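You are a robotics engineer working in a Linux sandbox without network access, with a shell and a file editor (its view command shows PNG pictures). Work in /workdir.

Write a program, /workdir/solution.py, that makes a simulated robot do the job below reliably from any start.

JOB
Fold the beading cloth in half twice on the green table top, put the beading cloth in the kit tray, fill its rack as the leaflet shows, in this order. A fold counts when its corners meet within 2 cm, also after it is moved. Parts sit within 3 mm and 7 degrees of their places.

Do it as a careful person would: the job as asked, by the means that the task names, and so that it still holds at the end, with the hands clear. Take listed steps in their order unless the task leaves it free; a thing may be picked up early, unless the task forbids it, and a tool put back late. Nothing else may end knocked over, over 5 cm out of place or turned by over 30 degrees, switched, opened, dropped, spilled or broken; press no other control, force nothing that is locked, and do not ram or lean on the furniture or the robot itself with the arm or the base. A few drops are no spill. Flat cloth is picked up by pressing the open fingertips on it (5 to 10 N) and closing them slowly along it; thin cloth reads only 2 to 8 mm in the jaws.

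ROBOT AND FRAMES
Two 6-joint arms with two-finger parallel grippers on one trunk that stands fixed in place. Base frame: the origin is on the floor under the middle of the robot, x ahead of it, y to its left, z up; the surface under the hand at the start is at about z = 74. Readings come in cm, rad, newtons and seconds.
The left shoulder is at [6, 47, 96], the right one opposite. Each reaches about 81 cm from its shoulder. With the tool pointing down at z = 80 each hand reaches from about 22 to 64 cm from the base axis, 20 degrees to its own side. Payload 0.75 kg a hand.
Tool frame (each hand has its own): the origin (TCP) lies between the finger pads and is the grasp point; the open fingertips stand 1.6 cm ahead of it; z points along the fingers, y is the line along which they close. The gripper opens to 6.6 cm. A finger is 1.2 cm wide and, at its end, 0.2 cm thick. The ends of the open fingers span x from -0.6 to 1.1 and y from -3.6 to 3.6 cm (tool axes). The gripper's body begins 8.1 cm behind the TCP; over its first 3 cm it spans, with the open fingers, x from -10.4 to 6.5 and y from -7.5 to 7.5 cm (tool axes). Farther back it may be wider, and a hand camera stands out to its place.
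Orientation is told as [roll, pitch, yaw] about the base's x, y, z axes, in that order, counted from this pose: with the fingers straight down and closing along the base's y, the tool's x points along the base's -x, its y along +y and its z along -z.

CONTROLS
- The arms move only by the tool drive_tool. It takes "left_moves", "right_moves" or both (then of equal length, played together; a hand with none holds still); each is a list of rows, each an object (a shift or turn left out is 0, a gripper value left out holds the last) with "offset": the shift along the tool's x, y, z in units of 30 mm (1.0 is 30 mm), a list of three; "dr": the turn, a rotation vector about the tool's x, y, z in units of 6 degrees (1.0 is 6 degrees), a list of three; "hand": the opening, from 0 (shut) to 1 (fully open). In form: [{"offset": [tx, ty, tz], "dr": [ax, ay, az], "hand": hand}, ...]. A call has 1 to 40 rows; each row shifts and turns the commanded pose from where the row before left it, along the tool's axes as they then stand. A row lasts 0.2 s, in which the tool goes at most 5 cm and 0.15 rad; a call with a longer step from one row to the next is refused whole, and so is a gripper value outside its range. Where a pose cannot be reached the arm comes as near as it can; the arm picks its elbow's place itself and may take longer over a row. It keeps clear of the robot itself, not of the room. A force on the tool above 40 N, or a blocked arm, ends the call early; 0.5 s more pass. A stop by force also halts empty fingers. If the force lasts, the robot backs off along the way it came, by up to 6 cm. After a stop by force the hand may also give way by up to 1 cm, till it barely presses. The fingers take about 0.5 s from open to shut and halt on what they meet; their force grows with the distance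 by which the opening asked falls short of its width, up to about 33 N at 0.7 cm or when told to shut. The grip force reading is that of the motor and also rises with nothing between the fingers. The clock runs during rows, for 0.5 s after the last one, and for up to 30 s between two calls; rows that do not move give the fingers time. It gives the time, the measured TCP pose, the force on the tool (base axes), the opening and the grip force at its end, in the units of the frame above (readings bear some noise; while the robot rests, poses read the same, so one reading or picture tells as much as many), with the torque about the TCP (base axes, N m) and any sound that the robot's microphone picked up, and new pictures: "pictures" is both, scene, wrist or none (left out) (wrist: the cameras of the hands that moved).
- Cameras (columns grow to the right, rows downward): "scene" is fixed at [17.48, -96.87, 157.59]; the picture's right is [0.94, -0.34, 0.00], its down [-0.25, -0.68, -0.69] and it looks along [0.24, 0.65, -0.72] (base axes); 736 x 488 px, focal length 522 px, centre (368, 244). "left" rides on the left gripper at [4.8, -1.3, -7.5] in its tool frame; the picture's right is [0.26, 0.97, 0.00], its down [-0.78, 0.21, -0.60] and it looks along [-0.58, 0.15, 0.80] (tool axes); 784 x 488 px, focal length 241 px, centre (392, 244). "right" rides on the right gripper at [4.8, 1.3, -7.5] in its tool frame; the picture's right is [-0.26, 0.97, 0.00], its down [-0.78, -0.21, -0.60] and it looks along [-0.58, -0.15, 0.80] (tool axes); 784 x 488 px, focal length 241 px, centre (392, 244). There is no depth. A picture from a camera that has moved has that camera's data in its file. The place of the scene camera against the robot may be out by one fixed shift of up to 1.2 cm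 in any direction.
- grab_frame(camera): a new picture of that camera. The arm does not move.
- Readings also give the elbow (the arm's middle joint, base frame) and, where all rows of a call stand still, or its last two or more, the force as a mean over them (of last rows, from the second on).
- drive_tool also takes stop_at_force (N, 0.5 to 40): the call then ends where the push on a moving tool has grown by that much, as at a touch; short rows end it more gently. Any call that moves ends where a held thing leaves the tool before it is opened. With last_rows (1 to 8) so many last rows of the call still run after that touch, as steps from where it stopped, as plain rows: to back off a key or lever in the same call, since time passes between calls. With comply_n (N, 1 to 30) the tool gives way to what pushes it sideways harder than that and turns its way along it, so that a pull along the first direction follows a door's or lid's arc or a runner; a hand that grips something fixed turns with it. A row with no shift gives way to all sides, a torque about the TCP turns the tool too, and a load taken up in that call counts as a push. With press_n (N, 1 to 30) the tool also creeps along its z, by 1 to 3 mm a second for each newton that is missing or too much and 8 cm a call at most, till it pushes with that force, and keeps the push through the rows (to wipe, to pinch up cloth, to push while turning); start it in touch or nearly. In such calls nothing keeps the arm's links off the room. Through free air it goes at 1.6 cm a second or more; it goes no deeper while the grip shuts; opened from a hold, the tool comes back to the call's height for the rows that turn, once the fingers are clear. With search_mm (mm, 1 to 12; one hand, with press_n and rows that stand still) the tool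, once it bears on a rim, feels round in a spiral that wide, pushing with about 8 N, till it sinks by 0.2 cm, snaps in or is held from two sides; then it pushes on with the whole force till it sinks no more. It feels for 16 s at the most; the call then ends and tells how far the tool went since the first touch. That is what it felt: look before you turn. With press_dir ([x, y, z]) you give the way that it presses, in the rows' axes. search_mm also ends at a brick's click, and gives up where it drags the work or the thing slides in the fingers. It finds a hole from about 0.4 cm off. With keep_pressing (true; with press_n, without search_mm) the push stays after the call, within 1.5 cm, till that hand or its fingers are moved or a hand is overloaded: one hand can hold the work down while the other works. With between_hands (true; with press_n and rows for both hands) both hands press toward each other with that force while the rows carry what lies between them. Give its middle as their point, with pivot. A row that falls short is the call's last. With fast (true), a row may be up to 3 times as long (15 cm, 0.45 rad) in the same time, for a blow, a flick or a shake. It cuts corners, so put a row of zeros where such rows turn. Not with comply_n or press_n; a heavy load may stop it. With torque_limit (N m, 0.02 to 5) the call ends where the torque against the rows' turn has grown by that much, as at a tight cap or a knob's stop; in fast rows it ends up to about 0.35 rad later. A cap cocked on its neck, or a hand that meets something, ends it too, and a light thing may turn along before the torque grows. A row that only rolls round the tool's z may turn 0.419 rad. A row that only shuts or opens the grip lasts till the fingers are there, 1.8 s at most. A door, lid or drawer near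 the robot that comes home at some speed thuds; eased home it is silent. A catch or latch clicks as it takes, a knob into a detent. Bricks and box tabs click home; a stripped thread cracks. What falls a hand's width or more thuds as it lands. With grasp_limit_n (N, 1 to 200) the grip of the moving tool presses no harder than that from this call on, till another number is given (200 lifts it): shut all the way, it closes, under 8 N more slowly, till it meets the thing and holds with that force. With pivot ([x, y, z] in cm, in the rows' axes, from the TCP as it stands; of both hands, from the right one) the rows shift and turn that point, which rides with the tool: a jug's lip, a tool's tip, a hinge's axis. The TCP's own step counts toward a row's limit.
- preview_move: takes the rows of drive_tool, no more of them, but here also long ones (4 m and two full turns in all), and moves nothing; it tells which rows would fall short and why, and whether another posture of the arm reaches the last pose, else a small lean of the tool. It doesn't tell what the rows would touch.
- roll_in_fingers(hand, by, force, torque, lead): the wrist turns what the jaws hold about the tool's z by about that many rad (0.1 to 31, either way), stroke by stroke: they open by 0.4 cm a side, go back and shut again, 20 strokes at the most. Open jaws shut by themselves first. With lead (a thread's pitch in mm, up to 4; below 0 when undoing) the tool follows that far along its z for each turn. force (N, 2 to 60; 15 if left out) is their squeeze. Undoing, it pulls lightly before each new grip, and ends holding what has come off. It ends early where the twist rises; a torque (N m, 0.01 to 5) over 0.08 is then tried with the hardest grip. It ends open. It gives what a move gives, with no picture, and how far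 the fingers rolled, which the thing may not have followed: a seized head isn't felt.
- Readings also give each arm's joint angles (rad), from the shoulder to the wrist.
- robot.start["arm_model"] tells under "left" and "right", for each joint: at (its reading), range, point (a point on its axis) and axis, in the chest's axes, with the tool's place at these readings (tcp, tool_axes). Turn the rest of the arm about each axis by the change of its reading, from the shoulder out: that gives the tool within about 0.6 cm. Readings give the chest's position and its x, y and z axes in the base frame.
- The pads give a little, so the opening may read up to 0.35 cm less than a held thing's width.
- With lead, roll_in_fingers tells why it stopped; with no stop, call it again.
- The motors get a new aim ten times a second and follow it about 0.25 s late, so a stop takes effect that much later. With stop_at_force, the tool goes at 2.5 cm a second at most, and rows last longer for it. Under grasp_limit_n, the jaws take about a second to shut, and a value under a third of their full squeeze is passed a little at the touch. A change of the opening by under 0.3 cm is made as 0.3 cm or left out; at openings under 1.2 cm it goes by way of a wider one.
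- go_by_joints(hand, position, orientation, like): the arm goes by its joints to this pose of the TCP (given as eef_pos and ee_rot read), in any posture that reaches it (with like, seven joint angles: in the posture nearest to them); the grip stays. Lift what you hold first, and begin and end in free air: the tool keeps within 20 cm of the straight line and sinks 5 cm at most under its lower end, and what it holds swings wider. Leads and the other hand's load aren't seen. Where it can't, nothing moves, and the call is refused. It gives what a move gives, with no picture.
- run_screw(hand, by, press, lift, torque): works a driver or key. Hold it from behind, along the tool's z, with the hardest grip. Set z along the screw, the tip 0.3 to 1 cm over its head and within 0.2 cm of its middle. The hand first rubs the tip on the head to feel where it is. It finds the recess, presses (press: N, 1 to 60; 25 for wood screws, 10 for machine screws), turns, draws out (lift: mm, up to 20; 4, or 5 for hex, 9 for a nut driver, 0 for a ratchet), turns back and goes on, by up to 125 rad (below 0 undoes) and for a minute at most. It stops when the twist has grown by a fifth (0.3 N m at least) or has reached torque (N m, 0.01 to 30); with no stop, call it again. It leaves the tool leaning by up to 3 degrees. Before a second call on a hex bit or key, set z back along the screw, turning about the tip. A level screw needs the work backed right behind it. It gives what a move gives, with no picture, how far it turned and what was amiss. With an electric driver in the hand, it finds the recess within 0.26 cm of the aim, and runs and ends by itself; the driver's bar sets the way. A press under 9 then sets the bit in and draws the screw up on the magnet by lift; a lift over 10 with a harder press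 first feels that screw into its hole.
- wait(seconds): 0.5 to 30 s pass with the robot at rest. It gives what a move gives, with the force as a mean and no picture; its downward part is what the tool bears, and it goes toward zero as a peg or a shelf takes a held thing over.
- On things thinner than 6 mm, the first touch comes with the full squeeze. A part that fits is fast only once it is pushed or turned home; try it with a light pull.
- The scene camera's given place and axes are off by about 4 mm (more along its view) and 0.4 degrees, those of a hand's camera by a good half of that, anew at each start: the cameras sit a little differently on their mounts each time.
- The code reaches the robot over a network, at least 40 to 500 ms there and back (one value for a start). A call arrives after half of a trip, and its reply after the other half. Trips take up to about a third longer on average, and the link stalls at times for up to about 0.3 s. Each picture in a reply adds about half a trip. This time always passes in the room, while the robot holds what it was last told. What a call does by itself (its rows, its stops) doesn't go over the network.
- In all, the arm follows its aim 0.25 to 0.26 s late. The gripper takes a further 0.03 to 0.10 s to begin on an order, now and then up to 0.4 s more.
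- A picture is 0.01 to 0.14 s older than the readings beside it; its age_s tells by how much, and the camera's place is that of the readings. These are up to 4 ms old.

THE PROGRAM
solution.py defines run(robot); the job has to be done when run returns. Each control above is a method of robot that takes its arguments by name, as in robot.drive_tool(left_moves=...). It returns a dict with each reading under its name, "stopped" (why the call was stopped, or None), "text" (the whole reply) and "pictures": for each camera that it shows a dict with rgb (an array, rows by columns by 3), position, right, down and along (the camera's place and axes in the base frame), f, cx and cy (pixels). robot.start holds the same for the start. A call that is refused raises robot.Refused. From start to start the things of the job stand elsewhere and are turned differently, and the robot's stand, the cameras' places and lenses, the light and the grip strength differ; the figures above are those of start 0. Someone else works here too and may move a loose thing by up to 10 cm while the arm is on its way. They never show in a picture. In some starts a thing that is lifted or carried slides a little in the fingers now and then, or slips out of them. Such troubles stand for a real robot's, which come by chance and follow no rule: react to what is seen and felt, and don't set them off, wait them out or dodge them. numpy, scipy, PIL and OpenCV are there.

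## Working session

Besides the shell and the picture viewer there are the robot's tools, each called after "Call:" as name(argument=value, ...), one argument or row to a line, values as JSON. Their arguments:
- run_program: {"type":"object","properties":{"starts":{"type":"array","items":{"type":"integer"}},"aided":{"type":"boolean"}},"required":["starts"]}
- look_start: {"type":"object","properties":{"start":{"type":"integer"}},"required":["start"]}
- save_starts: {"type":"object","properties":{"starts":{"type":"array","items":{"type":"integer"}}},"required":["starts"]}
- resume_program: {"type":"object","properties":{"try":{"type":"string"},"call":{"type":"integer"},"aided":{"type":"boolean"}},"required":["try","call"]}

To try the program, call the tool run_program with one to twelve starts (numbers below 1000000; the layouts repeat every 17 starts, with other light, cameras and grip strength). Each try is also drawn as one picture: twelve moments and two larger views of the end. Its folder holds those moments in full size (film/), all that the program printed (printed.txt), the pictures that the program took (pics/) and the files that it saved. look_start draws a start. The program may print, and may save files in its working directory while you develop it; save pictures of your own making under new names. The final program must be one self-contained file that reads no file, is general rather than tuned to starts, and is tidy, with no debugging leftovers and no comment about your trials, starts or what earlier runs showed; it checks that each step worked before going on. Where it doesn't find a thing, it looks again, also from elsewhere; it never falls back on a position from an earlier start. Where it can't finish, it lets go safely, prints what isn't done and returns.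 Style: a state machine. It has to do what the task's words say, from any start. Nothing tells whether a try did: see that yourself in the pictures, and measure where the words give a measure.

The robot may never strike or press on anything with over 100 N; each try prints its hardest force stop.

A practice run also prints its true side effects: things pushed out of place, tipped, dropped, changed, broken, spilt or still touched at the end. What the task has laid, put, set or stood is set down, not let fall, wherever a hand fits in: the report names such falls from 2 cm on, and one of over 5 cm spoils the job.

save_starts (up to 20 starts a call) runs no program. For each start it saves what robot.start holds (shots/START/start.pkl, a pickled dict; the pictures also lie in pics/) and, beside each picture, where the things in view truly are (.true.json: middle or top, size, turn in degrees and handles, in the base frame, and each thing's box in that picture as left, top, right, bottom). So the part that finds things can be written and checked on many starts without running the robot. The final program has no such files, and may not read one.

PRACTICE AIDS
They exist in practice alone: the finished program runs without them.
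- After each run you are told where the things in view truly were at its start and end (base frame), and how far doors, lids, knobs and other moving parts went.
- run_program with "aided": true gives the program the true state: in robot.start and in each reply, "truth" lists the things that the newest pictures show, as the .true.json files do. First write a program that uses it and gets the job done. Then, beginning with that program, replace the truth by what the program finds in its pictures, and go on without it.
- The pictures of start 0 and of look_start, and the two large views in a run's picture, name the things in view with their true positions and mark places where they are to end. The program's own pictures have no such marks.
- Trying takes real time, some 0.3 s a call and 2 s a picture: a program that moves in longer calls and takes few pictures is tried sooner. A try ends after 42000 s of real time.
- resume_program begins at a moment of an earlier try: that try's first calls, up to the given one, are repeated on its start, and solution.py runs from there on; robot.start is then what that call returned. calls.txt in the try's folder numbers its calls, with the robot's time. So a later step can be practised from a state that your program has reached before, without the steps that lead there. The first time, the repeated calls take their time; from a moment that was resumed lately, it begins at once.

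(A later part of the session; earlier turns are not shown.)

```bash
cd /workdir; cat src/g_fold.py
```

```text
class Folder:
    """The moves that fold the cloth and lay it in the tray."""

    HALF = 16.2
    # The first fold's crease, as (distance from the hems, height[, opening]): laid down, then let go.
    LAY = ((5.5, 9.6), (9.0, 5.8), (12.0, 2.8), (14.5, 1.4))
    LET_GO = ((15.4, 1.4, 1.5), (16.6, 1.8, 3.0), (17.4, 3.0, 4.2), (17.4, 8.0, 4.2))

    def __init__(self, rig):
        self.rig, self.world = rig, rig.world

    def look(self, centre, folds):
        """The cloth and the right hand's view, from where a cloth with so many folds shows best."""
        centre = at_height(centre, TABLE_Z)
        if folds == 2:
            above = reaching("right", centre - AHEAD * 0.5 + UP * 18, attitude(0.26), AHEAD)
            views = self.rig.look({"right": [(*above, JAW)], **self.aside("left")})
            z = float(self.world.floor(centre)) + 0.8
            return Cloth([views["right"]], centre, z, span=26), views["right"]
        back, apart, height, yaw, jaw = ((16.0, 17.0, 25.0, 0.3, 0.0), (3.0, 10.5, 19.0, 0.0, 4.2))[folds]
        spots = {side: centre + [-back, apart * SIGN[side], height - TIP] for side in SIDES}
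        views = self.rig.look({side: [(*reaching(side, spot, attitude(yaw * SIGN[side]), AHEAD, 58.5), jaw)]
                               for side, spot in spots.items()})
        return Cloth(views.values(), centre, TABLE_Z + 0.1 + 0.2 * folds, span=36), views["right"]

    def aside(self, side):
        return {side: [PARKED[side]]} if norm(self.rig.pose(side)[0] - PARKED[side][0]) > 6 else {}

    def closing(self, side, start, shift=np.zeros(3), pace=0.33, creep=0.083, still=6):
        """Rows that shut the jaws slowly; the hand moves along shift as far as each finger does."""
        widths = np.linspace(start, 1.15, int((start - 1.15) / pace) + 1)
        along = self.rig.row_axes(side, shift) / 3
        steps = [(w, (widths[0] - widths[1]) / 2) for w in widths[1:]] + [(0.0, creep)] * still
        return [{"hand": float(w / JAW), "offset": (along * d).tolist(), "dr": [0, 0, 0.1 * (-1) ** i]}
                for i, (w, d) in enumerate(steps)]

    def slide(self, side, shift, pace):
        count = int(norm(shift) / pace) + 1
        return [{"offset": (self.rig.row_axes(side, shift) / count / 3).tolist()}] * count + [{}]

    def let_go(self):
        """Open the right hand's fingers where they are and lift them clear."""
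        p, R = self.rig.pose("right")
        self.rig.move({"right": [(p, R, 4.2), (p, R, 4.2), (p + UP * 8, R)]}, step=2.0)

    def drag(self, side, spot, shift):
        """Draw the cloth along the table under a hand's shut fingertips."""
        rig, outward, out = self.rig, LEFT * SIGN[side], heading(spot - shoulder(side))
        R = attitude(out + SIGN[side] * np.pi / 2, np.radians(16), out)
        p, R = reaching(side, at_height(spot, TABLE_Z), R, toward(out + np.pi / 2), 55.0)
        rig.move({side: [(p + UP * 12 + outward * 4, R, 0.0), (p + UP * 5, R), (p + UP * 2.2, R)],
                  OTHER[side]: [PARKED[OTHER[side]]] * 3}, rest=1)
        rig.press({side: 6}, 4)
        rig.press({side: self.slide(side, shift, 1.0)}, 4)
        p, R = rig.pose(side)
        rig.move({side: [(p + UP * 4, R), (p + UP * 13 + outward * 4, R), PARKED[side]]}, step=2.8)

    def flatten(self, cloth):
        """Pull a tuck out of the open cloth by a corner of its shorter side: the near one, if the table leaves room."""
        side = max(SIDES, key=cloth.tucked)
        near, inward = SIDES.index(side), -SIGN[side] * cloth.left
        spot, pull = cloth.corners[near] + (cloth.ahead + inward) * 3.5, min(cloth.tucked(side) + 2.0, 7.0)
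        room = into_frame(self.world.table, spot)[0] + TABLE_HALF[0] - 1.0
        if room > 3.5:
            self.drag(side, spot, -cloth.ahead * min(pull, room))
        else:
            self.drag(side, cloth.corners[3 - near] - cloth.ahead * 7.0 + inward * 3.5, cloth.ahead * pull)

    # The first fold: both hands lift the middle line, and the halves hang down alike.

    def aim_at_middle(self, cloth):
        """Poses for pinching both ends of the middle line, each found by the hand's own camera."""
        spots = {side: cloth.rim(cloth.centre, SIGN[side] * cloth.left) - SIGN[side] * cloth.left * 1.8 for side in SIDES}
        yaws, insets = {"left": -np.pi, "right": 0.0}, {"left": 1.3, "right": 1.6}

        def poses(z, most):
            line = unit(spots["left"] - spots["right"])
            return {side: reaching(side, at_height(spots[side], z), attitude(yaws[side] + heading(line)),
                                   np.cross(line, UP), most) for side in SIDES}

        for _ in range(4):
            views = self.rig.look({side: [pose] for side, pose in poses(TABLE_Z + 12, 58.0).items()}, jaw=4.2, rest=1)
            line, middle, steady = unit(spots["left"] - spots["right"]), (spots["left"] + spots["right"]) / 2, True
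            for side, view in views.items():
                seen = Cloth([view], middle, span=30)
                ends = np.argsort(-SIGN[side] * seen.corners @ line)[:2]
                a, b = seen.corners[ends]
                if abs(norm(b - a) - CLOTH_SIDE) > 4:
                    return None
                out = np.cross(UP, unit(b - a))
                out *= np.sign(out @ line) * SIGN[side]
                spot = seen.rim((a + b) / 2 - out * 4, out) - out * insets[side]
                steady &= norm(spot - spots[side]) < (2.5 if seen.sure[ends].all() else 0.5)
                spots[side] = spot
                dbg("own", side, a, b, seen.sure[ends], spot)  #DBG
            if steady:
                break
        return poses(TABLE_Z + 0.2, 58.5)

    def gather(self, grips):
        """Press the open fingertips on the cloth and shut them; returns whether both hands have its middle."""
        rig = self.rig
        rig.settle({side: (p + UP * 0.9, R) for side, (p, R) in grips.items()}, within=0.25, tries=3)
        rig.press(dict.fromkeys(SIDES, 5), 6)
        rig.press(dict.fromkeys(SIDES, 6), 8, comply_n=1)
        for _ in range(3):
            rows = {side: self.closing(side, max(rig.opening(side), 1.5), still=4) for side in SIDES}
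            if not rig.press(rows, 6, pictures="wrist"):
                break
        return all(rig.opening(side) >= 0.15 and self.evenly_gathered(side) for side in SIDES)

    def evenly_gathered(self, side):
        """Whether both hems lie as far from the shut fingers as one plain pleat in the middle leaves them."""
        view = self.rig.view(side, learn=False)  # the pressing arm is bent
        p, R = view.tool
        band = level_grid((-2.0, -20.0), (3.0, 20.0), 0.1, TABLE_Z + 0.1)
        fingers = (*(p + R[:, 2] * TIP)[:2], heading(R[:, 1]) - np.pi / 2)
        cloth, seen = view.from_above(view.is_cloth(), from_frame(fingers, band))
        hems = band[0, ((cloth > 0.5) & seen).sum(axis=0) > 3, 1]
        dbg("EVEN", side, len(hems) and "%.1f %.1f" % (np.ptp(hems), hems.min() + hems.max()))  #DBG
        return len(hems) > 0 and np.ptp(hems) > CLOTH_SIDE - 5.0 and abs(hems.min() + hems.max()) < 1.3

    def spread(self):
        """Undo the pleat: open the fingers while they press on the cloth, then lift them."""
        self.rig.press({side: [{"hand": w} for w in np.linspace(0.2, 1.0, 14).tolist()] + [{}] * 2 for side in SIDES}, 6)
        self.rig.move({side: [(p + UP * 8, R)] for side in SIDES for p, R in [self.rig.pose(side)]}, step=2.0)

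    def first_fold(self, cloth):
        """Fold the cloth toward the robot; returns where its middle should be now, or None."""
        rig, world = self.rig, self.world
        grips = self.aim_at_middle(cloth)
        if not grips:
            return None
        if not self.gather(grips):
            self.spread()
            return None
        tips = {side: at_height(rig.tip(side), TABLE_Z) for side in SIDES}
        middle, line = (tips["left"] + tips["right"]) / 2, unit(tips["left"] - tips["right"])
        half = norm(tips["left"] - middle) - 0.2
        square = turn(UP * wrap(np.pi / 2 - heading(line), np.pi))

        beside_tray = world.tray[1] + TRAY_HALF + 17.5
        y = min(-4.5, max(middle[1], beside_tray)) if beside_tray < -4.5 else max(beside_tray, -2.0)
        edge = from_frame(world.table, [-TABLE_HALF[0], into_frame(world.table, [25.0, y, 0.0])[1], 0.0])[0]
        hem = np.array([max(29.0, edge + 4.5), y, TABLE_Z])
        start = max(21.0, edge - 3.5) - hem[0]
        overhang = hem[0] + start < edge - 2.5  # the hems then come onto the table over its edge

        def lifted(side, z):
            return reaching(side, middle + SIGN[side] * half * line + UP * z, grips[side][1], line, 58.0)

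        def crease(side, x, z, *jaw):
            return (*reaching(side, hem + [x, SIGN[side] * half, z], square @ grips[side][1], LEFT), *jaw)

        heights = (20.0, 20.0, 20.0, 17.0, 12.5 if overhang else 15.6)
        rig.move({side: [lifted(side, 12), lifted(side, 20)] + [crease(side, start, z) for z in heights]
                  for side in SIDES}, step=2.8, rest=2)
        rig.catch_up(*SIDES)
        rig.move({side: [crease(side, *step) for step in ((2.0, 12.2 if overhang else 13.0), *self.LAY)]
                  for side in SIDES}, step=1.8, rest=1)
        rig.move({side: [crease(side, *step) for step in self.LET_GO] for side in SIDES}, step=1.2)
        rig.move({side: [(hem + [10, 14 * SIGN[side], 14], attitude(-SIGN[side] * 0.8))] for side in SIDES})
        return hem + AHEAD * self.HALF / 2

    # The second fold: the right hand lays the strip's right end on its left end.

    def nip(self, edge, inward):
        """Take both layers at an edge; returns how far inside it they are held, or None."""
        rig, width = self.rig, 4.8
        R = attitude(heading(inward) - np.pi / 2, np.radians(2.5), heading(inward))
        p = at_height(edge + inward * (width / 2 - 0.7), TABLE_Z + 0.15) - R[:, 2] * TIP
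        rig.move({"right": [(p + UP * 4, R)]}, jaw=width)
        rig.settle({"right": (p + UP * 1.1, R)}, within=0.2, tries=3)
        rig.press({"right": 4}, 12)
        rig.press({"right": 6}, 12, comply_n=1)
        bite = (rig.tip("right") - edge) @ inward + width / 2
        rig.press({"right": self.closing("right", width, inward)}, 12)  # the inner finger stays put
        return bite if rig.opening("right") >= 0.15 else None

    @staticmethod
    def low(spot, z, R, *jaw):
        """A pose of the right hand whose lower fingertip is z above a spot."""
        p, Q = reaching("right", spot + UP * z, R, np.cross(R[:, 1], UP))
        return (p + UP * abs(Q[2, 1]) * sum(jaw) / 2, Q, *jaw)

    def second_fold(self, strip, view):
        """Fold the strip to the left; returns where its middle should be now, or None."""
        rig, along = self.rig, 9.2  # the grip's distance from the hems
        left = unit(strip.corners[0] - strip.corners[1])
        ahead = np.cross(left, UP)
        R = attitude(heading(ahead))

        def strip_in(view, z):
            return Cloth([view], strip.centre, TABLE_Z + z, span=28)

        near = strip_in(view, 0.2)
        edge = near.rim(near.corners[1] + ahead * along + left * 5, -left)
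        rig.move({"left": [PARKED["left"]], "right": [(edge + left * 1.7 + UP * 9, R)]})
        bite = self.nip(edge, left)
        if bite is None:
            self.let_go()
            return None

        # A strip whose left end is out of reach is drawn to the right as it is lifted.
        held = at_height(rig.tip("right"), TABLE_Z)
        draw = max(0.0, held[1] + CLOTH_SIDE - bite - max(self.world.tray[1] + TRAY_HALF + 17.5, 0.0))
        arc = ((1, 4), (4 - draw / 2, 9), (7 - draw, 12), (12 - draw, 13))
        view = rig.look({"right": [self.low(held + left * y, z, R) for y, z in arc]}, step=2.0)["right"]
        far = at_height(strip_in(view, 0.3).corners[3], TABLE_Z)
        corner = far - ahead * self.HALF
        left = unit(left - ahead * np.clip(-(corner - held + ahead * along) @ ahead / 26, -0.2, 0.2))
        ahead = np.cross(left, UP)
        R = attitude(heading(ahead))
        goal = corner + ahead * (along - 0.6) - left * (bite - 0.3)
        view = rig.look({"right": [self.low(goal - left * 8, 9, R)]}, step=2.0, rest=1)["right"]
        corner = np.array([far[0] - self.HALF, strip_in(view, 0.25).rim(far - AHEAD * 12.5 - LEFT * 4, LEFT)[1], TABLE_Z])
        overshoot = min(2.8 * abs(self.low(goal, 1.7, R)[1][2, 1]), 0.5)  # leaning fingers push the hem on as they open
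        goal = corner + ahead * (along - 0.05) - left * (bite - 0.6 + overshoot)
        for short, z in ((2.5, 4.0), (0.9, 2.4), (0.0, 1.7)):  # each step makes up for the lag of the one before
            rig.catch_up("right")
            rig.move({"right": [self.low(goal - left * short, z, R)]}, step=1.5, rest=1)
        dbg("LAID", rig.tip("right") - goal, np.degrees(turn_between(self.low(goal, 1.7, R)[1], rig.pose("right")[1])), "bite %.2f" % bite)  #DBG
        release = ((0.6, 1.7, 1.5), (1.8, 1.8, 3.5), (1.8, 1.8, 3.5), (2.5, 8.0, 3.5))
        rig.move({"right": [self.low(goal + left * y, z, R, jaw) for y, z, jaw in release]}, step=1.2)
        return corner + (AHEAD - LEFT) * self.HALF / 2

    def smooth(self, packet, ear):
        """Stroke the near or the far corner out with the shut fingers."""
        R, corner = attitude(heading(packet.ahead)), at_height(packet.corners[0], TABLE_Z)
        middle, outward = corner + packet.ahead * self.HALF / 2, packet.ahead * (1 if ear == "far" else -1)
        way = [self.low(middle + outward * x - packet.left * y, z, R, 0.0) for x, y, z in
               ((-1.6, 8.5, 7.0), (-1.6, 8.5, 1.8), (4.9, 2.0, 1.8), (9.9, -2.0, 2.4), (9.9, -2.0, 8.0))]
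        self.rig.move({"right": way[:2]}, step=2.5, rest=1)
        self.rig.catch_up("right")
        self.rig.move({"right": way[2:]}, step=1.5)

    # Stowing: one finger slides under the crease, so that the layers keep their places.

    def lack_of_room(self, packet):
        """How much too close to the tray the packet lies for the hand to get under it."""
        return self.world.tray[1] + TRAY_HALF + 16 - packet.rim(packet.centre, -packet.left)[1]

    def draw_away(self, packet):
        """Draw the packet away from the tray under the left fingertips; returns its new middle."""
        shift = LEFT * (self.lack_of_room(packet) + 1.2)
        self.drag("left", packet.rim(packet.centre, -packet.left) + packet.left * 10.5, shift)
        return packet.centre + shift

    @staticmethod
    def leaning(spot, z, yaw, lean, *jaw):
        R = attitude(yaw, lean, yaw + np.pi / 2)
        return (spot + UP * z - R[:, 2] * TIP, R, *jaw)

    def stow(self, packet):
        """Carry the packet into the tray; returns where its middle should be now, or None."""
        rig, tray = self.rig, self.world.tray
        lean, width, bite, left = np.radians(40), 4.0, 3.2, packet.left
        crease, yaw = at_height(packet.rim(packet.centre, -left), TABLE_Z), heading(packet.ahead)
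        p, R = self.leaning(crease - left, 0.0, yaw, lean)
        p = p + R[:, 1] * width / 2
        rig.move({"right": [(p + UP * 9, R), (p + UP * 4, R)]}, jaw=width)
        rig.settle({"right": (p + UP * 0.9, R)}, within=0.25, tries=2)
        rig.press({"right": 5}, 4)
        rig.press({"right": self.slide("right", left * (1 + bite - width * np.cos(lean)), 0.4)}, 4)
        rig.press({"right": self.closing("right", width, left * np.cos(lean) - UP * np.sin(lean), 0.31, 0.05)}, 4)
        p, R = rig.pose("right")
        rig.move({"right": [(p + UP, R), (p + UP * 2.2, R)]}, step=1.0, rest=2)
        if rig.opening("right") < 0.15:
            self.let_go()
            return None

        held, across = at_height(rig.tip("right"), TABLE_Z), toward(tray[2] + np.pi / 2)
        goal = from_frame(tray, [WELL[0], -6.2, TABLE_Z])
        gate = from_frame(tray, [WELL[0] + 0.5, 10.8, TABLE_Z])
        swing = np.clip(wrap(heading(gate - held) + np.pi / 2), -0.6, 0.6)
        rig.move({"right": [self.leaning(held, 4, yaw, lean), self.leaning(0.6 * held + 0.4 * gate, 7, 0.6 * swing, lean),
                            self.leaning(gate, 7, 0.4 * swing, lean)]}, step=2.0, rest=1)
        rig.move({"right": [self.leaning(goal + across * y, z, tray[2], lean) for y, z in ((10, 6.5), (4, 5.0))]},
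                 step=2.0, rest=1)
        rig.catch_up("right")
        rig.move({"right": [self.leaning(goal, 2.1, tray[2], 0.4)]}, step=1.5, rest=1)
        release = ((0.1, 2.0, 1.6), (0.4, 2.2, 3.4), (1.4, 4.0, 3.8), (2.5, 9.0, 3.8))
        rig.move({"right": [self.leaning(goal - across * y, z, tray[2], 0.4, jaw) for y, z, jaw in release]}, step=1.2)
        return from_frame(tray, [*WELL, TABLE_Z])
```

```bash
cd /workdir; cat src/h_handle.py
```

```text
def hand_points(opening):
    """Points all over the outside of a gripper, in the tool frame."""
    hulls = [place_finger(hull, opening, sign) for hull in FINGER_HULLS for sign in (1, -1)] + list(BODY_HULLS)
    points = np.vstack([np.linspace(hull[:, None], hull[None], 7).reshape(-1, 3) for hull in hulls])
    return np.unique(points.round(1), axis=0)


class Handler:
    """Finds the loose parts, picks them up, stands them on the table and seats them in the rack."""

    CLEAR_Z = 84.0  # carried at this height, a part's foot passes over everything
    HOVER_Z = 84.0  # the TCP's height for a close look
    REACH = 58.0
    LOOKOUTS = (("left", 30, 30, 98), ("left", 42, 32, 98), ("left", 54, 32, 96), ("right", 30, -10, 96),
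                ("left", 36, 48, 98), ("right", 44, -16, 96), ("right", 26, -36, 94), ("left", 22, 20, 96),
                ("left", 52, 50, 96), ("right", 44, -46, 96))
    # Parts that look somewhat like their empty places need more edges and colour to count as seated.
    PROOF = {"needle case": (0.4, 0.55), "black bobbin": (0.55, -0.3)}

    def __init__(self, rig):
        self.rig, self.world = rig, rig.world
        self.known = {}  # the loose parts as last seen

    def note(self, view):
        """Remember the loose parts that a picture shows, and return them."""
        taken = self.world.filled | {part.name for part in self.rig.held.values() if part}
        found = find_parts(view, self.world, [name for name in SEATS if name not in taken])
        for name, part in found.items():
            old = self.known.get(name)
            if not old or part.range < max(old.range, 25) or norm(part.middle - old.middle) > 5:
                self.known[name] = part
        dbg("     found", *[f"{n} {p.middle[:2]} {'' if p.upright else 'LYING'} {p.score:.1f};" for n, p in found.items()])  #DBG
        return found

    def search(self, name):
        """Look around until the part shows; returns whether it did."""
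        for side, *spot in self.LOOKOUTS:
            if name in self.note(self.travel(side, np.array(spot, float), attitude(0), JAW)):
                return True
        return False

    def raised(self, side, p, R):
        """This pose, lifted until the hand and what it holds pass over everything."""
        part, body = self.rig.held[side], np.vstack(BODY_HULLS) @ R[2]
        ends = [R[2] @ part.at(z) - part.radius * norm((R @ part.axis)[:2]) for z in (0, part.height)] if part else []
        return at_height(p, max(p[2], self.CLEAR_Z - min(-TIP, *body, *ends))), R

    def hover(self, p, R):
        """The pose from which the fingers go straight ahead to this one."""
        return p + R[:, 2] * min((self.HOVER_Z - p[2]) / min(R[2, 2], -0.5), 0.0), R

    def way_to(self, side, p, R, *jaw):
        """Three poses: up, then where the wrist untwists if it has to, then across to this one."""
        up = self.raised(side, *self.rig.pose(side))
        shift, swing = p - up[0], turn_between(up[1], R)
        direct = all(wrist_is_easy(side, up[0] + t * shift, turn(t * swing) @ up[1]) for t in np.linspace(0.1, 0.9, 9))
        untwisted = PARKED[side][0], attitude(heading(up[0] + shift / 2 - shoulder(side)))
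        return [up, up if direct else untwisted, (p, R, *jaw)]

    def route(self, side, p, R, *jaw):
        """The ways that take a hand up, across and down to a pose while the other hand makes way."""
        other, over = OTHER[side], self.raised(side, p, R)
        ways = {side: self.way_to(side, *over, *jaw) + [over, (p, R)]}
        if norm(self.rig.pose(other)[0] - PARKED[other][0]) > 6:
            ways[other] = self.way_to(other, *PARKED[other]) + [PARKED[other]] * 2
        return ways

    def travel(self, side, p, R, *jaw):
        """Go to a pose and return the view from there."""
        self.rig.move(self.route(side, p, R, *jaw), rest=1, pictures="wrist")
        self.rig.catch_up(side)
        return self.rig.view(side)

    def can_reach(self, side, above, pose):
        """Whether the arm can travel to one pose and go straight on to another."""
        ways = self.route(side, *above)
        return self.rig.can_move({hand: way + [pose if hand == side else way[-1]] for hand, way in ways.items()})

    def suitable(self, side, poses, opening, name):
        """Those of these poses that suit the arm and leave the hand room, the best first."""
        others = [part for part in self.known.values() if part.name != name] + self.world.on_rack()
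        hand, rated = hand_points(opening), []
        for p, R in poses:
            way = ((p, R), self.raised(side, p, R), self.raised(side, *self.hover(p, R)))
            if stretch(side, p, R) > self.REACH:
                continue
            if not all(stretch(side, *pose) < self.REACH + 1.5 and wrist_is_easy(side, *pose) for pose in way):
                continue
            points = p + hand @ R.T
            room = min([1.2] + [-part.depth_of(points).max() for part in others if norm(part.middle - p) < 18])
            if room > 0.1 and (points[:, 2] - self.world.floor(points) > np.where(hand[:, 2] < -6.9, 0.7, -0.15)).all():
                twist = abs(wrap(heading(R[:, 1]) - np.pi / 2 - heading(p - shoulder(side))))
                rated.append((0.15 * twist + 1.5 * np.arccos(min(-R[2, 2], 1.0)) - room, p, R))
        return [(p, R) for _, p, R in sorted(rated, key=lambda item: item[0])]

    @staticmethod
    def width(part):
        return 2 * part.radius + 2.2

    def grip(self, part, R):
        """Where the TCP goes to take a part: the fingertips stay above the ground, and above the rack later on."""
        sunk = max(RACK_Z - SEATS[part.name][1], 0.0)
        p = part.at(max(part.height - 1.7, 0.9 * sunk + 1.35)) - R @ PAD
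        tips = p[2] + FINGER_EDGES[:, 0] @ R[2]
        return p + UP * max(0.0, float(self.world.floor(part.middle)) + 0.3 - tips.min())

    def grips(self, part, side, axes):
        """The best few (hand, pose) for taking a part with one of these tool axes."""
        poses = self.suitable(side, [(self.grip(part, R), R) for R in axes], self.width(part), part.name)
        return [(side, pose) for pose in poses[:10]]

    def righting_grips(self, part):
        """Grips that take a lying part at such a slant that it can be stood up."""
        axes = [attitude(heading(part.axis) + flip, lean, heading(-part.axis))
                for flip in (0, np.pi) for lean in np.radians(np.arange(34, 57, 4))]
        axes = [R for R in axes if ((self.grip(part, R) + np.vstack(BODY_HULLS) @ R.T - part.foot) @ part.axis).min() > 1.2]
        return self.grips(part, "right", axes) + self.grips(part, "left", axes)

    def all_grips(self, part):
        """The grips for a part, the most useful first."""
        if not part.upright:
            yield from self.righting_grips(part)
        yaws = np.radians(np.arange(0, 360, 15)) if part.upright else heading(part.axis) + np.array([0, np.pi])
        for side, leans in (("right", [0]), ("left", [0, 6, 12, 18, 24, 30, -12, -24]), ("right", [8, 16, 24, 32, -12, -24])):
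            yield from self.grips(part, side, [attitude(yaw, lean, yaw) for yaw in yaws for lean in np.radians(leans)])

    def plan(self, part):
        """The hand and the tool axes for taking a part, or None."""
        return next(((side, pose[1]) for side, pose in self.all_grips(part)
                     if self.can_reach(side, self.hover(*pose), pose)), None)

    def straddle(self, side, part, R):
        """Bring the open fingers down around a part; returns it as seen from there, or None where it has gone."""
        rig = self.rig
        for _ in range(3):
            p = self.grip(part, R)
            rig.settle({side: self.hover(p, R)}, within=0.3, tries=2, rise=1.8, pictures="wrist")
            if not is_at(part, rig.view(side)):
                return None
            view = rig.look({side: [(p, R)]}, step=2.0, rest=1)[side]
            seen, share = settled_on_edges(part.matched(view, (AHEAD, LEFT)), view)
            off = self.grip(seen, R) - rig.pose(side)[0]
            dbg("AT", part.name, side, off @ R, "%.2f" % share, "lean %.0f" % np.degrees(np.arccos(-R[2, 2])))  #DBG
            if share > 0.25 and (abs(at_height(off, 0.0) @ R) < [0.4, 0.6, 1.0]).all():
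                return seen
            rig.move({side: [(self.hover(*rig.pose(side))[0] + UP, R)]}, step=2.0)
            if share > 0.25:
                part = seen
        return None

    def pick(self, name):
        """Take a known part; returns the hand that holds it, or None where that has to be tried anew."""
        rig, part = self.rig, self.known[name]
        plan = self.plan(part)
        if not plan:
            del self.known[name]
            return None
        side, R = plan
        seen = self.note(self.travel(side, *self.hover(self.grip(part, R), R), self.width(part))).get(name)
        if not seen:
            del self.known[name]
            return None
        if norm(seen.middle - part.middle) > 2.5 or seen.axis @ part.axis < 0.98 or not self.grips(seen, side, [R]):
            return None
        seen = self.straddle(side, seen, R)
        if not seen:
            return None
        off = self.grip(seen, R) - rig.pose(side)[0]
        if off[2] < -0.3:
            rig.catch_up(side)
            rig.move({side: [(rig.pose(side)[0] + UP * 0.7 * off[2], R)]}, rest=1)
        held = seen.into(*rig.pose(side))
        rig.jaws(side, 0.0)
        del self.known[name]
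        if abs(rig.opening(side) - (2 * part.radius - 0.2)) > 0.5:
            self.release(side, self.width(part))
            return None
        rig.held[side] = Part(name, held.foot * [1, 0, 1], held.axis * [1, 0, 1])  # the pads centre it
        rig.catch_up(side)
        return side

    def release(self, side, width=JAW - 0.3):
        """Open the jaws, lift the hand clear and return its view."""
        rig = self.rig
        rig.held[side] = None
        rig.jaws(side, width)
        p, R = rig.pose(side)
        rig.catch_up(side)
        rig.move({side: [(p + UP * 2, R), (at_height(p, max(p[2] + 4, self.HOVER_Z + 2)), R)]}, step=2.0, rest=1, pictures="wrist")
        return rig.view(side)

    def placing(self, side, spot, yaw, upright=True):
        """The pose, with about this yaw, in which the held part stands, or lies, with its foot at a spot."""
        part, R = self.rig.held[side], self.rig.pose(side)[1]
        R = turn_onto(R @ part.axis, UP if upright else unit(at_height(R @ part.axis, 0.0))) @ R
        R = turn(UP * (yaw + np.pi / 2 - heading(R[:, 1]))) @ R
        return spot + UP * (0.0 if upright else part.radius) - R @ part.foot, R

    def sink(self, side, depth, force):
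        """Press the held part down until it has sunk this deep or sinks no more."""
        goal = self.rig.pose(side)[0][2] - depth
        for _ in range(5):
            before = self.rig.pose(side)[0][2]
            self.rig.press({side: int(np.clip(5 * (before - goal) + 3, 5, 18))}, force)
            if self.rig.pose(side)[0][2] < goal + 0.15 or self.rig.pose(side)[0][2] > before - 0.15:
                break

    def clear_spots(self):
        """Free places on the table for a part from this hand, the best first; both hands' ground comes first."""
        spots = level_grid((24, -30), (56, 40), 2.0, TABLE_Z).reshape(-1, 3)
        free = self.world.on_table(spots, 5.0) & ~self.world.in_tray(spots, 7.0)
        for part in self.known.values():
            free &= norm(spots - at_height(part.middle, TABLE_Z)) > 7.0
        spots = spots[free]
        far = np.max([norm((spots - shoulder(hand))[:, :2]) for hand in SIDES], axis=0)
        return spots[np.argsort(np.maximum(far, 55.0) + 0.05 * abs(spots[:, 0] - 38))]

    def resting_place(self, side):
        """A spot, a yaw, and whether the held part can stand there or has to be laid down for a better grip."""
        part = self.rig.held[side]
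        for upright in (True, False):
            for spot in self.clear_spots()[:150:2]:
                poses = [self.placing(side, spot, yaw, upright) for yaw in np.radians(np.arange(0, 360, 15))]
                poses = [pose for pose in poses if upright or self.righting_grips(part.out_of(*pose))]
                for p, R in self.suitable(side, poses, JAW, part.name)[:2]:
                    if self.can_reach(side, (p + UP * 3.0, R), (p, R)):
                        return spot, heading(R[:, 1]) - np.pi / 2, upright
                if upright and part.axis[2] > -0.4:  # held across the fingers
                    break
        raise Trouble(f"there is no room to set down the {part.name}")

    def set_down(self, side):
        """Set the held part down on the table where the right hand reaches it."""
        rig = self.rig
        spot, *how = self.resting_place(side)
        self.travel(side, *self.placing(side, spot + UP * 3.0, *how))
        rig.move({side: [self.placing(side, spot + UP * 0.8, *how)]}, step=1.5, rest=1)
        self.sink(side, rig.pose(side)[0][2] - self.placing(side, spot, *how)[0][2] + 0.1, 3)
        part = rig.held[side].out_of(*rig.pose(side))
        dbg("STOOD", part.name, part.foot, np.degrees(part.axis[:2]))  #DBG
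        self.known[part.name] = Part(part.name, at_height(part.foot, TABLE_Z)) if part.upright else part
        self.note(self.release(side))

    def over_seat(self, z, aside=0.0):
        """The right hand's pose that holds its part upright over its place, with the camera on the rack's empty side."""
        tray, name = self.world.tray, self.rig.held["right"].name
        return self.placing("right", from_frame(tray, [RACK_X + aside, SEATS[name][0], z]), tray[2] + np.pi / 2)

    def miss(self):
        """How far the foot of the right hand's part is from its place."""
        part = self.rig.held["right"].out_of(*self.rig.pose("right"))
        return part.foot - self.world.seat(part.name).foot

    def line_up(self, z):
        """Bring the part's foot exactly over its place; returns False where it has slid in the fingers."""
        for _ in range(4):
            self.rig.settle({"right": self.over_seat(z)}, tries=1, rise=1.7, pictures="wrist")
            if self.rig.view("right", refit=False).slid:
                return False
            dbg("OVER", self.miss(), np.degrees(self.rig.held["right"].out_of(*self.rig.pose("right")).axis[:2]))  #DBG
            if norm(self.miss()[:2]) < 0.09:
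                break
        return True

    def over_rack(self):
        """Carry the right hand's part to its place; returns whether the tray is where it was."""
        self.world.doubt_tray(0.15)
        return self.travel("right", *self.over_seat(PIN_Z + 1.7, aside=2.2)).tray_share > 0.35

    def insert(self):
        """One try at pressing the right hand's part home; returns whether it is there."""
        rig = self.rig
        _, floor, entry = SEATS[rig.held["right"].name]
        if not self.line_up(entry + 0.8):
            return False
        self.sink("right", self.miss()[2], 4)
        dbg("PRESSED", rig.held["right"].name, self.miss(), "tips %.2f" % (rig.tip("right")[2] - RACK_Z))  #DBG
        if self.miss()[2] > entry - floor - 0.5:
            rig.press({"right": 3}, 5, search_mm=3)
            dbg("SEARCHED", self.miss(), rig.reply["text"][-200:].replace("\n", " "))  #DBG
        if 0.5 < self.miss()[2] < entry - floor - 0.3:
            self.sink("right", self.miss()[2], 8)
            dbg("FORCED", self.miss())  #DBG
        self.world.doubt_tray(0.3)
        if self.miss()[2] < 0.5:
            rig.press({"right": 4}, 1)  # ease off, or the opening fingertips would drag the tray along
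            return True
        p, R = rig.pose("right")
        rig.move({"right": [(p + UP * (entry + 2.5 - floor - self.miss()[2]), R)]}, step=1.5)
        return False

    def sits(self, name, view):
        """Whether a picture shows a part in its place."""
        seat = self.world.seat(name)
        least_share, least_votes = self.PROOF.get(name, (0.25, -0.3))
        for guess in (seat, seat.matched(view, (AHEAD, LEFT))):
            part, share = guess.fitted(view, (0.2, 0.2, 0.2, 0.03, 0.03, 0.002))
            votes, in_sight = part.match(view)
            dbg("SITS", name, part.foot - seat.foot, np.degrees(part.axis[:2]), "%.2f %.1f/%.1f" % (share, votes, in_sight))  #DBG
            if share > least_share and votes > least_votes * in_sight and norm(part.middle - seat.middle) < 0.8:
                return True
        return False

    def view_of_rack(self):
        """The right hand's view of the whole rack."""
        tray = self.world.tray
        self.world.doubt_tray(0.3)
        return self.travel("right", from_frame(tray, [RACK_X + 0.5, 0.0, 90.0]), attitude(tray[2]), JAW)

    def view_of_seat(self, name):
        """The right hand's close view of one place in the rack."""
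        return self.travel("right", at_height(self.world.seat(name).foot, 87.0), attitude(self.world.tray[2] + np.pi / 2), JAW)
```

```bash
cd /workdir; cat src/i_job.py; cat build.py; cat lint.py
```

```text
# ------------------------------------------------------------------ the job

class State(Enum):
    CALIBRATE = auto()
    FIND_TRAY = auto()
    INSPECT_CLOTH = auto()
    FLATTEN = auto()
    FIRST_FOLD = auto()
    SECOND_FOLD = auto()
    SMOOTH = auto()
    MAKE_ROOM = auto()
    STOW = auto()
    NEXT_PART = auto()
    SEARCH = auto()
    PICK = auto()
    SET_DOWN = auto()
    SEAT = auto()
    CHECK_RACK = auto()
    RECOVER = auto()
    FINISH = auto()


class Job:
    """The state machine: each state is the method of its name and returns the next state."""

    TRIES = {State.INSPECT_CLOTH: 36, State.FLATTEN: 10, State.NEXT_PART: 30, State.PICK: 14, State.RECOVER: 8}

    def __init__(self, robot):
        self.robot, self.rig = robot, Rig(robot)
        self.world, self.folder, self.handler = self.rig.world, Folder(self.rig), Handler(self.rig)
        self.cloth = self.view = None  # the cloth as last seen, and the right hand's view of it
        self.centre, self.folds = None, 0  # where the cloth is expected, and with how many folds
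        self.folded = self.stowed = False
        self.part = None  # the name of the part whose turn it is
        self.tries = Counter()

    def run(self):
        state = State.CALIBRATE
        try:
            while state is not State.FINISH:
                dbg("STATE", state.name, self.part or "")  #DBG
                self.tries[state, self.part] += 1
                if self.tries[state, self.part] > self.TRIES.get(state, 6):
                    raise Trouble(f"the step '{state.name.lower().replace('_', ' ')}' keeps failing")
                try:
                    state = getattr(self, state.name.lower())()
                except (Interrupted, self.robot.Refused) as event:
                    dbg("EVENT", event)  #DBG
                    state = State.RECOVER
        except Trouble as trouble:
            print(f"Stopping: {trouble}.")
        self.finish()

    def calibrate(self):
        rig, world = self.rig, self.world
        rig.drive({side: [{"hand": 1.0}] for side in SIDES}, pictures="both")
        for side in SIDES:
            shot = View(rig.reply["pictures"][side]), rig.opening(side)
            world.mount[side] = mounted_camera(side, fit_mount(side, [shot]))
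        if not world.find_table([View(rig.reply["pictures"]["scene"])] + [rig.view(side) for side in SIDES]):
            rig.move({side: [PARKED[side]] for side in SIDES})
            return State.CALIBRATE
        return State.FIND_TRAY

    def find_tray(self):
        rig, world = self.rig, self.world
        views = [rig.view(side) for side in SIDES if side in rig.reply["pictures"] and not world.tray_found]
        x, y = ((28, -27), (22, -38), (34, -16))[(self.tries[State.FIND_TRAY, self.part] - 1) % 3]
        world.tray_found = False
        views += rig.look({"left": self.handler.way_to("left", np.array([33.0, 20.0, 96.0]), attitude(-0.3)),
                           "right": self.handler.way_to("right", np.array([x, y, 96.0]), attitude(0))}).values()
        before = world.state, world.spread, world.rest
        for pose in world.search_tray(views):
            world.state, world.spread, world.rest = (item.copy() for item in before)
            world.set_tray(pose)
            if rig.view("right").tray_share > 0.35:
                break
        else:
            world.state, world.spread, world.rest = before
            world.tray_found = False
            return State.FIND_TRAY
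        dbg("table", world.table, "tray", world.tray)  #DBG
        if self.centre is None:
            self.cloth = Cloth(views, at_height(world.table, 0.0) - AHEAD * 8)
            self.centre = self.cloth.centre
            if self.cloth.folds == 0 and not self.tries[State.FIRST_FOLD, None]:
                return State.FIRST_FOLD
        return State.NEXT_PART if self.stowed else State.INSPECT_CLOTH

    def inspect_cloth(self):
        """Look at the cloth and choose the step that it needs next."""
        cloth, self.view = self.folder.look(self.centre, self.folds)
        dbg("CLOTH", cloth.folds, cloth.size, "%.1f %.1f" % tuple(map(cloth.tucked, SIDES)), round(cloth.area), cloth.centre, self.centre, cloth.sure * 1); corners(self.rig, f"look{self.folds}")  #DBG
        if cloth.area < 100:
            self.centre = None
            return State.FIND_TRAY
        expected = cloth.folds == self.folds and norm((cloth.centre - self.centre)[:2]) < 4
        self.cloth, self.centre = cloth, cloth.centre
        if not expected:
            self.folds = cloth.folds if cloth.folds is not None else int(np.argmin(abs(cloth.area - np.array([1000, 520, 260]))))
            return State.INSPECT_CLOTH
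        if cloth.folds == 0 and max(map(cloth.tucked, SIDES)) > 2.0:
            return State.FLATTEN
        if cloth.folds < 2:
            return (State.FIRST_FOLD, State.SECOND_FOLD)[cloth.folds]
        if self.world.in_tray(cloth.corners).all():
            self.folded &= cloth.neat
            self.stowed = self.view.tray_share > 0.3 or self.tries[State.FIND_TRAY, None] > 3
            return State.NEXT_PART if self.stowed else State.FIND_TRAY
        self.folded = cloth.neat
        if cloth.ear(self.view) and self.tries[State.SMOOTH, None] < 3:
            return State.SMOOTH
        return State.MAKE_ROOM if self.folder.lack_of_room(cloth) > 1.5 else State.STOW

    def expect(self, centre, folds):
        """After a move with the cloth: where to look for it and for how many folds."""
        if centre is not None:
            self.centre, self.folds = centre, folds
        return State.INSPECT_CLOTH

    def flatten(self):
        self.folder.flatten(self.cloth)
        return State.INSPECT_CLOTH

    def first_fold(self):
        return self.expect(self.folder.first_fold(self.cloth), 1)

    def second_fold(self):
        return self.expect(self.folder.second_fold(self.cloth, self.view), 2)

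    def smooth(self):
        self.folder.smooth(self.cloth, self.cloth.ear(self.view))
        return State.INSPECT_CLOTH

    def make_room(self):
        return self.expect(self.folder.draw_away(self.cloth), 2)

    def stow(self):
        return self.expect(self.folder.stow(self.cloth), 2)

    def holder(self):
        return next((side for side in SIDES if self.rig.held[side]), None)

    def next_part(self):
        """Choose the leaflet's next part and the step that it needs."""
        self.part = next((name for name in SEATS if name not in self.world.filled), None)
        side = self.holder()
        if side:
            straight = self.rig.held[side].axis[2] < -0.9
            return State.SEAT if side == "right" and straight else State.SET_DOWN
        if self.part is None:
            return State.CHECK_RACK
        return State.PICK if self.part in self.handler.known else State.SEARCH

    def search(self):
        return State.PICK if self.handler.search(self.part) else State.CHECK_RACK

    def pick(self):
        self.handler.pick(self.part)
        return State.NEXT_PART

    def set_down(self):
        self.handler.set_down(self.holder())
        return State.NEXT_PART

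    def seat(self):
        handler, name = self.handler, self.rig.held["right"].name
        if not handler.over_rack():
            return State.FIND_TRAY
        if not handler.insert():
            return State.NEXT_PART
        self.world.filled.add(name)
        return State.NEXT_PART if handler.sits(name, handler.release("right")) else State.CHECK_RACK

    def check_rack(self):
        """Count anew what sits in the rack."""
        handler, thought = self.handler, self.world.filled
        view = handler.view_of_rack()
        if view.tray_share < 0.35:
            return State.FIND_TRAY
        seen = {name for name in SEATS if handler.sits(name, view)}
        self.world.filled = seen | {name for name in thought - seen if handler.sits(name, handler.view_of_seat(name))}
        return State.FINISH if len(self.world.filled) == len(SEATS) else State.NEXT_PART

    def recover(self):
        """After a cut-short move: free the hands from the cloth, lift them and look anew."""
        rig = self.rig
        for side in SIDES:
            if not self.stowed:
                rig.jaws(side, 4.2)
            rig.catch_up(side)
            rig.drive(rig.rows({side: [self.handler.raised(side, *rig.pose(side))]}, step=2.0))
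            rig.untangle(side)
        if not self.world.tray_found:
            return State.FIND_TRAY if self.world.table_found else State.CALIBRATE
        return State.NEXT_PART if self.stowed else State.INSPECT_CLOTH

    def finish(self):
        """Set down what is held, clear the hands away and tell what is not done."""
        rig = self.rig
        try:
            if self.holder():
                self.handler.set_down(self.holder())
            rig.move({side: self.handler.way_to(side, *PARKED[side], JAW) for side in SIDES})
        except (Trouble, Interrupted, self.robot.Refused) as event:
            print(f"The hands could not be cleared away: {event}.")
        undone = ["fold the cloth twice with its corners together"] * (not self.folded) + ["put the cloth in the tray"] * (not self.stowed)
        undone += [f"put the {name} in the rack" for name in SEATS if name not in self.world.filled]
        print("Not done: " + ", ".join(undone) + "." if undone else "The job is done.")
        dbg("UNDONE", undone)  #DBG


def run(robot):
    Job(robot).run()
def corners(rig, tag=""):  #DBG
    for t in [t for t in (rig.truth or []) if t["name"] == "beading cloth"][:1]:  #DBG
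        dbg(tag, "TRUE", t["own_corners"], t["top_z"], t["lies_open"])  #DBG
def run(robot):  #DBG
    try:  #DBG
        Job(robot).run()  #DBG
    except Exception:  #DBG
        import traceback; dbg("CRASH", traceback.format_exc()[-700:].replace("\n", " | "))  #DBG
#!/usr/bin/env python3
import glob,sys,re
src=''.join(open(f).read() for f in sorted(glob.glob('/workdir/src/*.py')))
if sys.argv[1:]==['final']:
    src=''.join(l for l in src.splitlines(True) if not l.rstrip().endswith('#DBG'))
    src=re.sub(r'\n{4,}','\n\n\n',src).rstrip()+'\n'
elif sys.argv[1:]:
    src+='\n'+open(sys.argv[1]).read()
import os; os.system("rm -rf /workdir/vars/*")
compile(src,'solution.py','exec'); open('/workdir/solution.py','w').write(src)
import ast,builtins,symtable,re
src=open('/workdir/solution.py').read(); tree=ast.parse(src); top=symtable.symtable(src,'s','exec')
known={s.get_name() for s in top.get_symbols() if s.is_assigned() or s.is_imported() or s.is_namespace()}|set(dir(builtins))
def walk(t):
    for s in t.get_symbols():
        if s.is_global() and s.is_referenced() and s.get_name() not in known: print('UNDEFINED',s.get_name(),'in',t.get_name())
    for c in t.get_children(): walk(c)
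walk(top)
nodes=list(ast.walk(tree))
stored={n.attr for n in nodes if isinstance(n,ast.Attribute) and isinstance(n.ctx,ast.Store)}|{n.name for n in nodes if isinstance(n,(ast.FunctionDef,ast.ClassDef))}
stored|={t.id for c in nodes if isinstance(c,(ast.ClassDef,ast.Module)) for a in c.body if isinstance(a,ast.Assign) for x in a.targets for t in ast.walk(x) if isinstance(t,ast.Name)}
used={n.attr for n in nodes if isinstance(n,ast.Attribute) and isinstance(n.ctx,ast.Load)}|{n.id for n in nodes if isinstance(n,ast.Name) and isinstance(n.ctx,ast.Load)}
for n in nodes:
    if isinstance(n,ast.Attribute) and isinstance(n.ctx,ast.Load):
        base=ast.unparse(n.value).split('.')[-1]
        if base in('self','rig','world','handler','folder','view','part','cloth','packet','strip','seen','State') and n.attr not in stored and not n.attr.startswith('__') and n.attr not in('all','any','sum','name','mean'): print('no attr',base,n.attr,n.lineno)
states={s.lower() for s in re.findall(r'(\w+) = auto\(\)',src)}
print('unused',sorted(stored-used-states-{'run','__init__'}))
for f in nodes:
    if isinstance(f,ast.FunctionDef):
        w={n.id for n in ast.walk(f) if isinstance(n,ast.Name) and isinstance(n.ctx,ast.Store)}|{a.arg for a in f.args.args}
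        r={n.id for n in ast.walk(f) if isinstance(n,ast.Name) and isinstance(n.ctx,ast.Load)}
        if w-r-{'_','self'}: print('unused local',f.name,w-r-{'_','self'})
print('long',[i+1 for i,l in enumerate(src.split('\n')) if len(l)>132 and not l.endswith('#DBG')])
```

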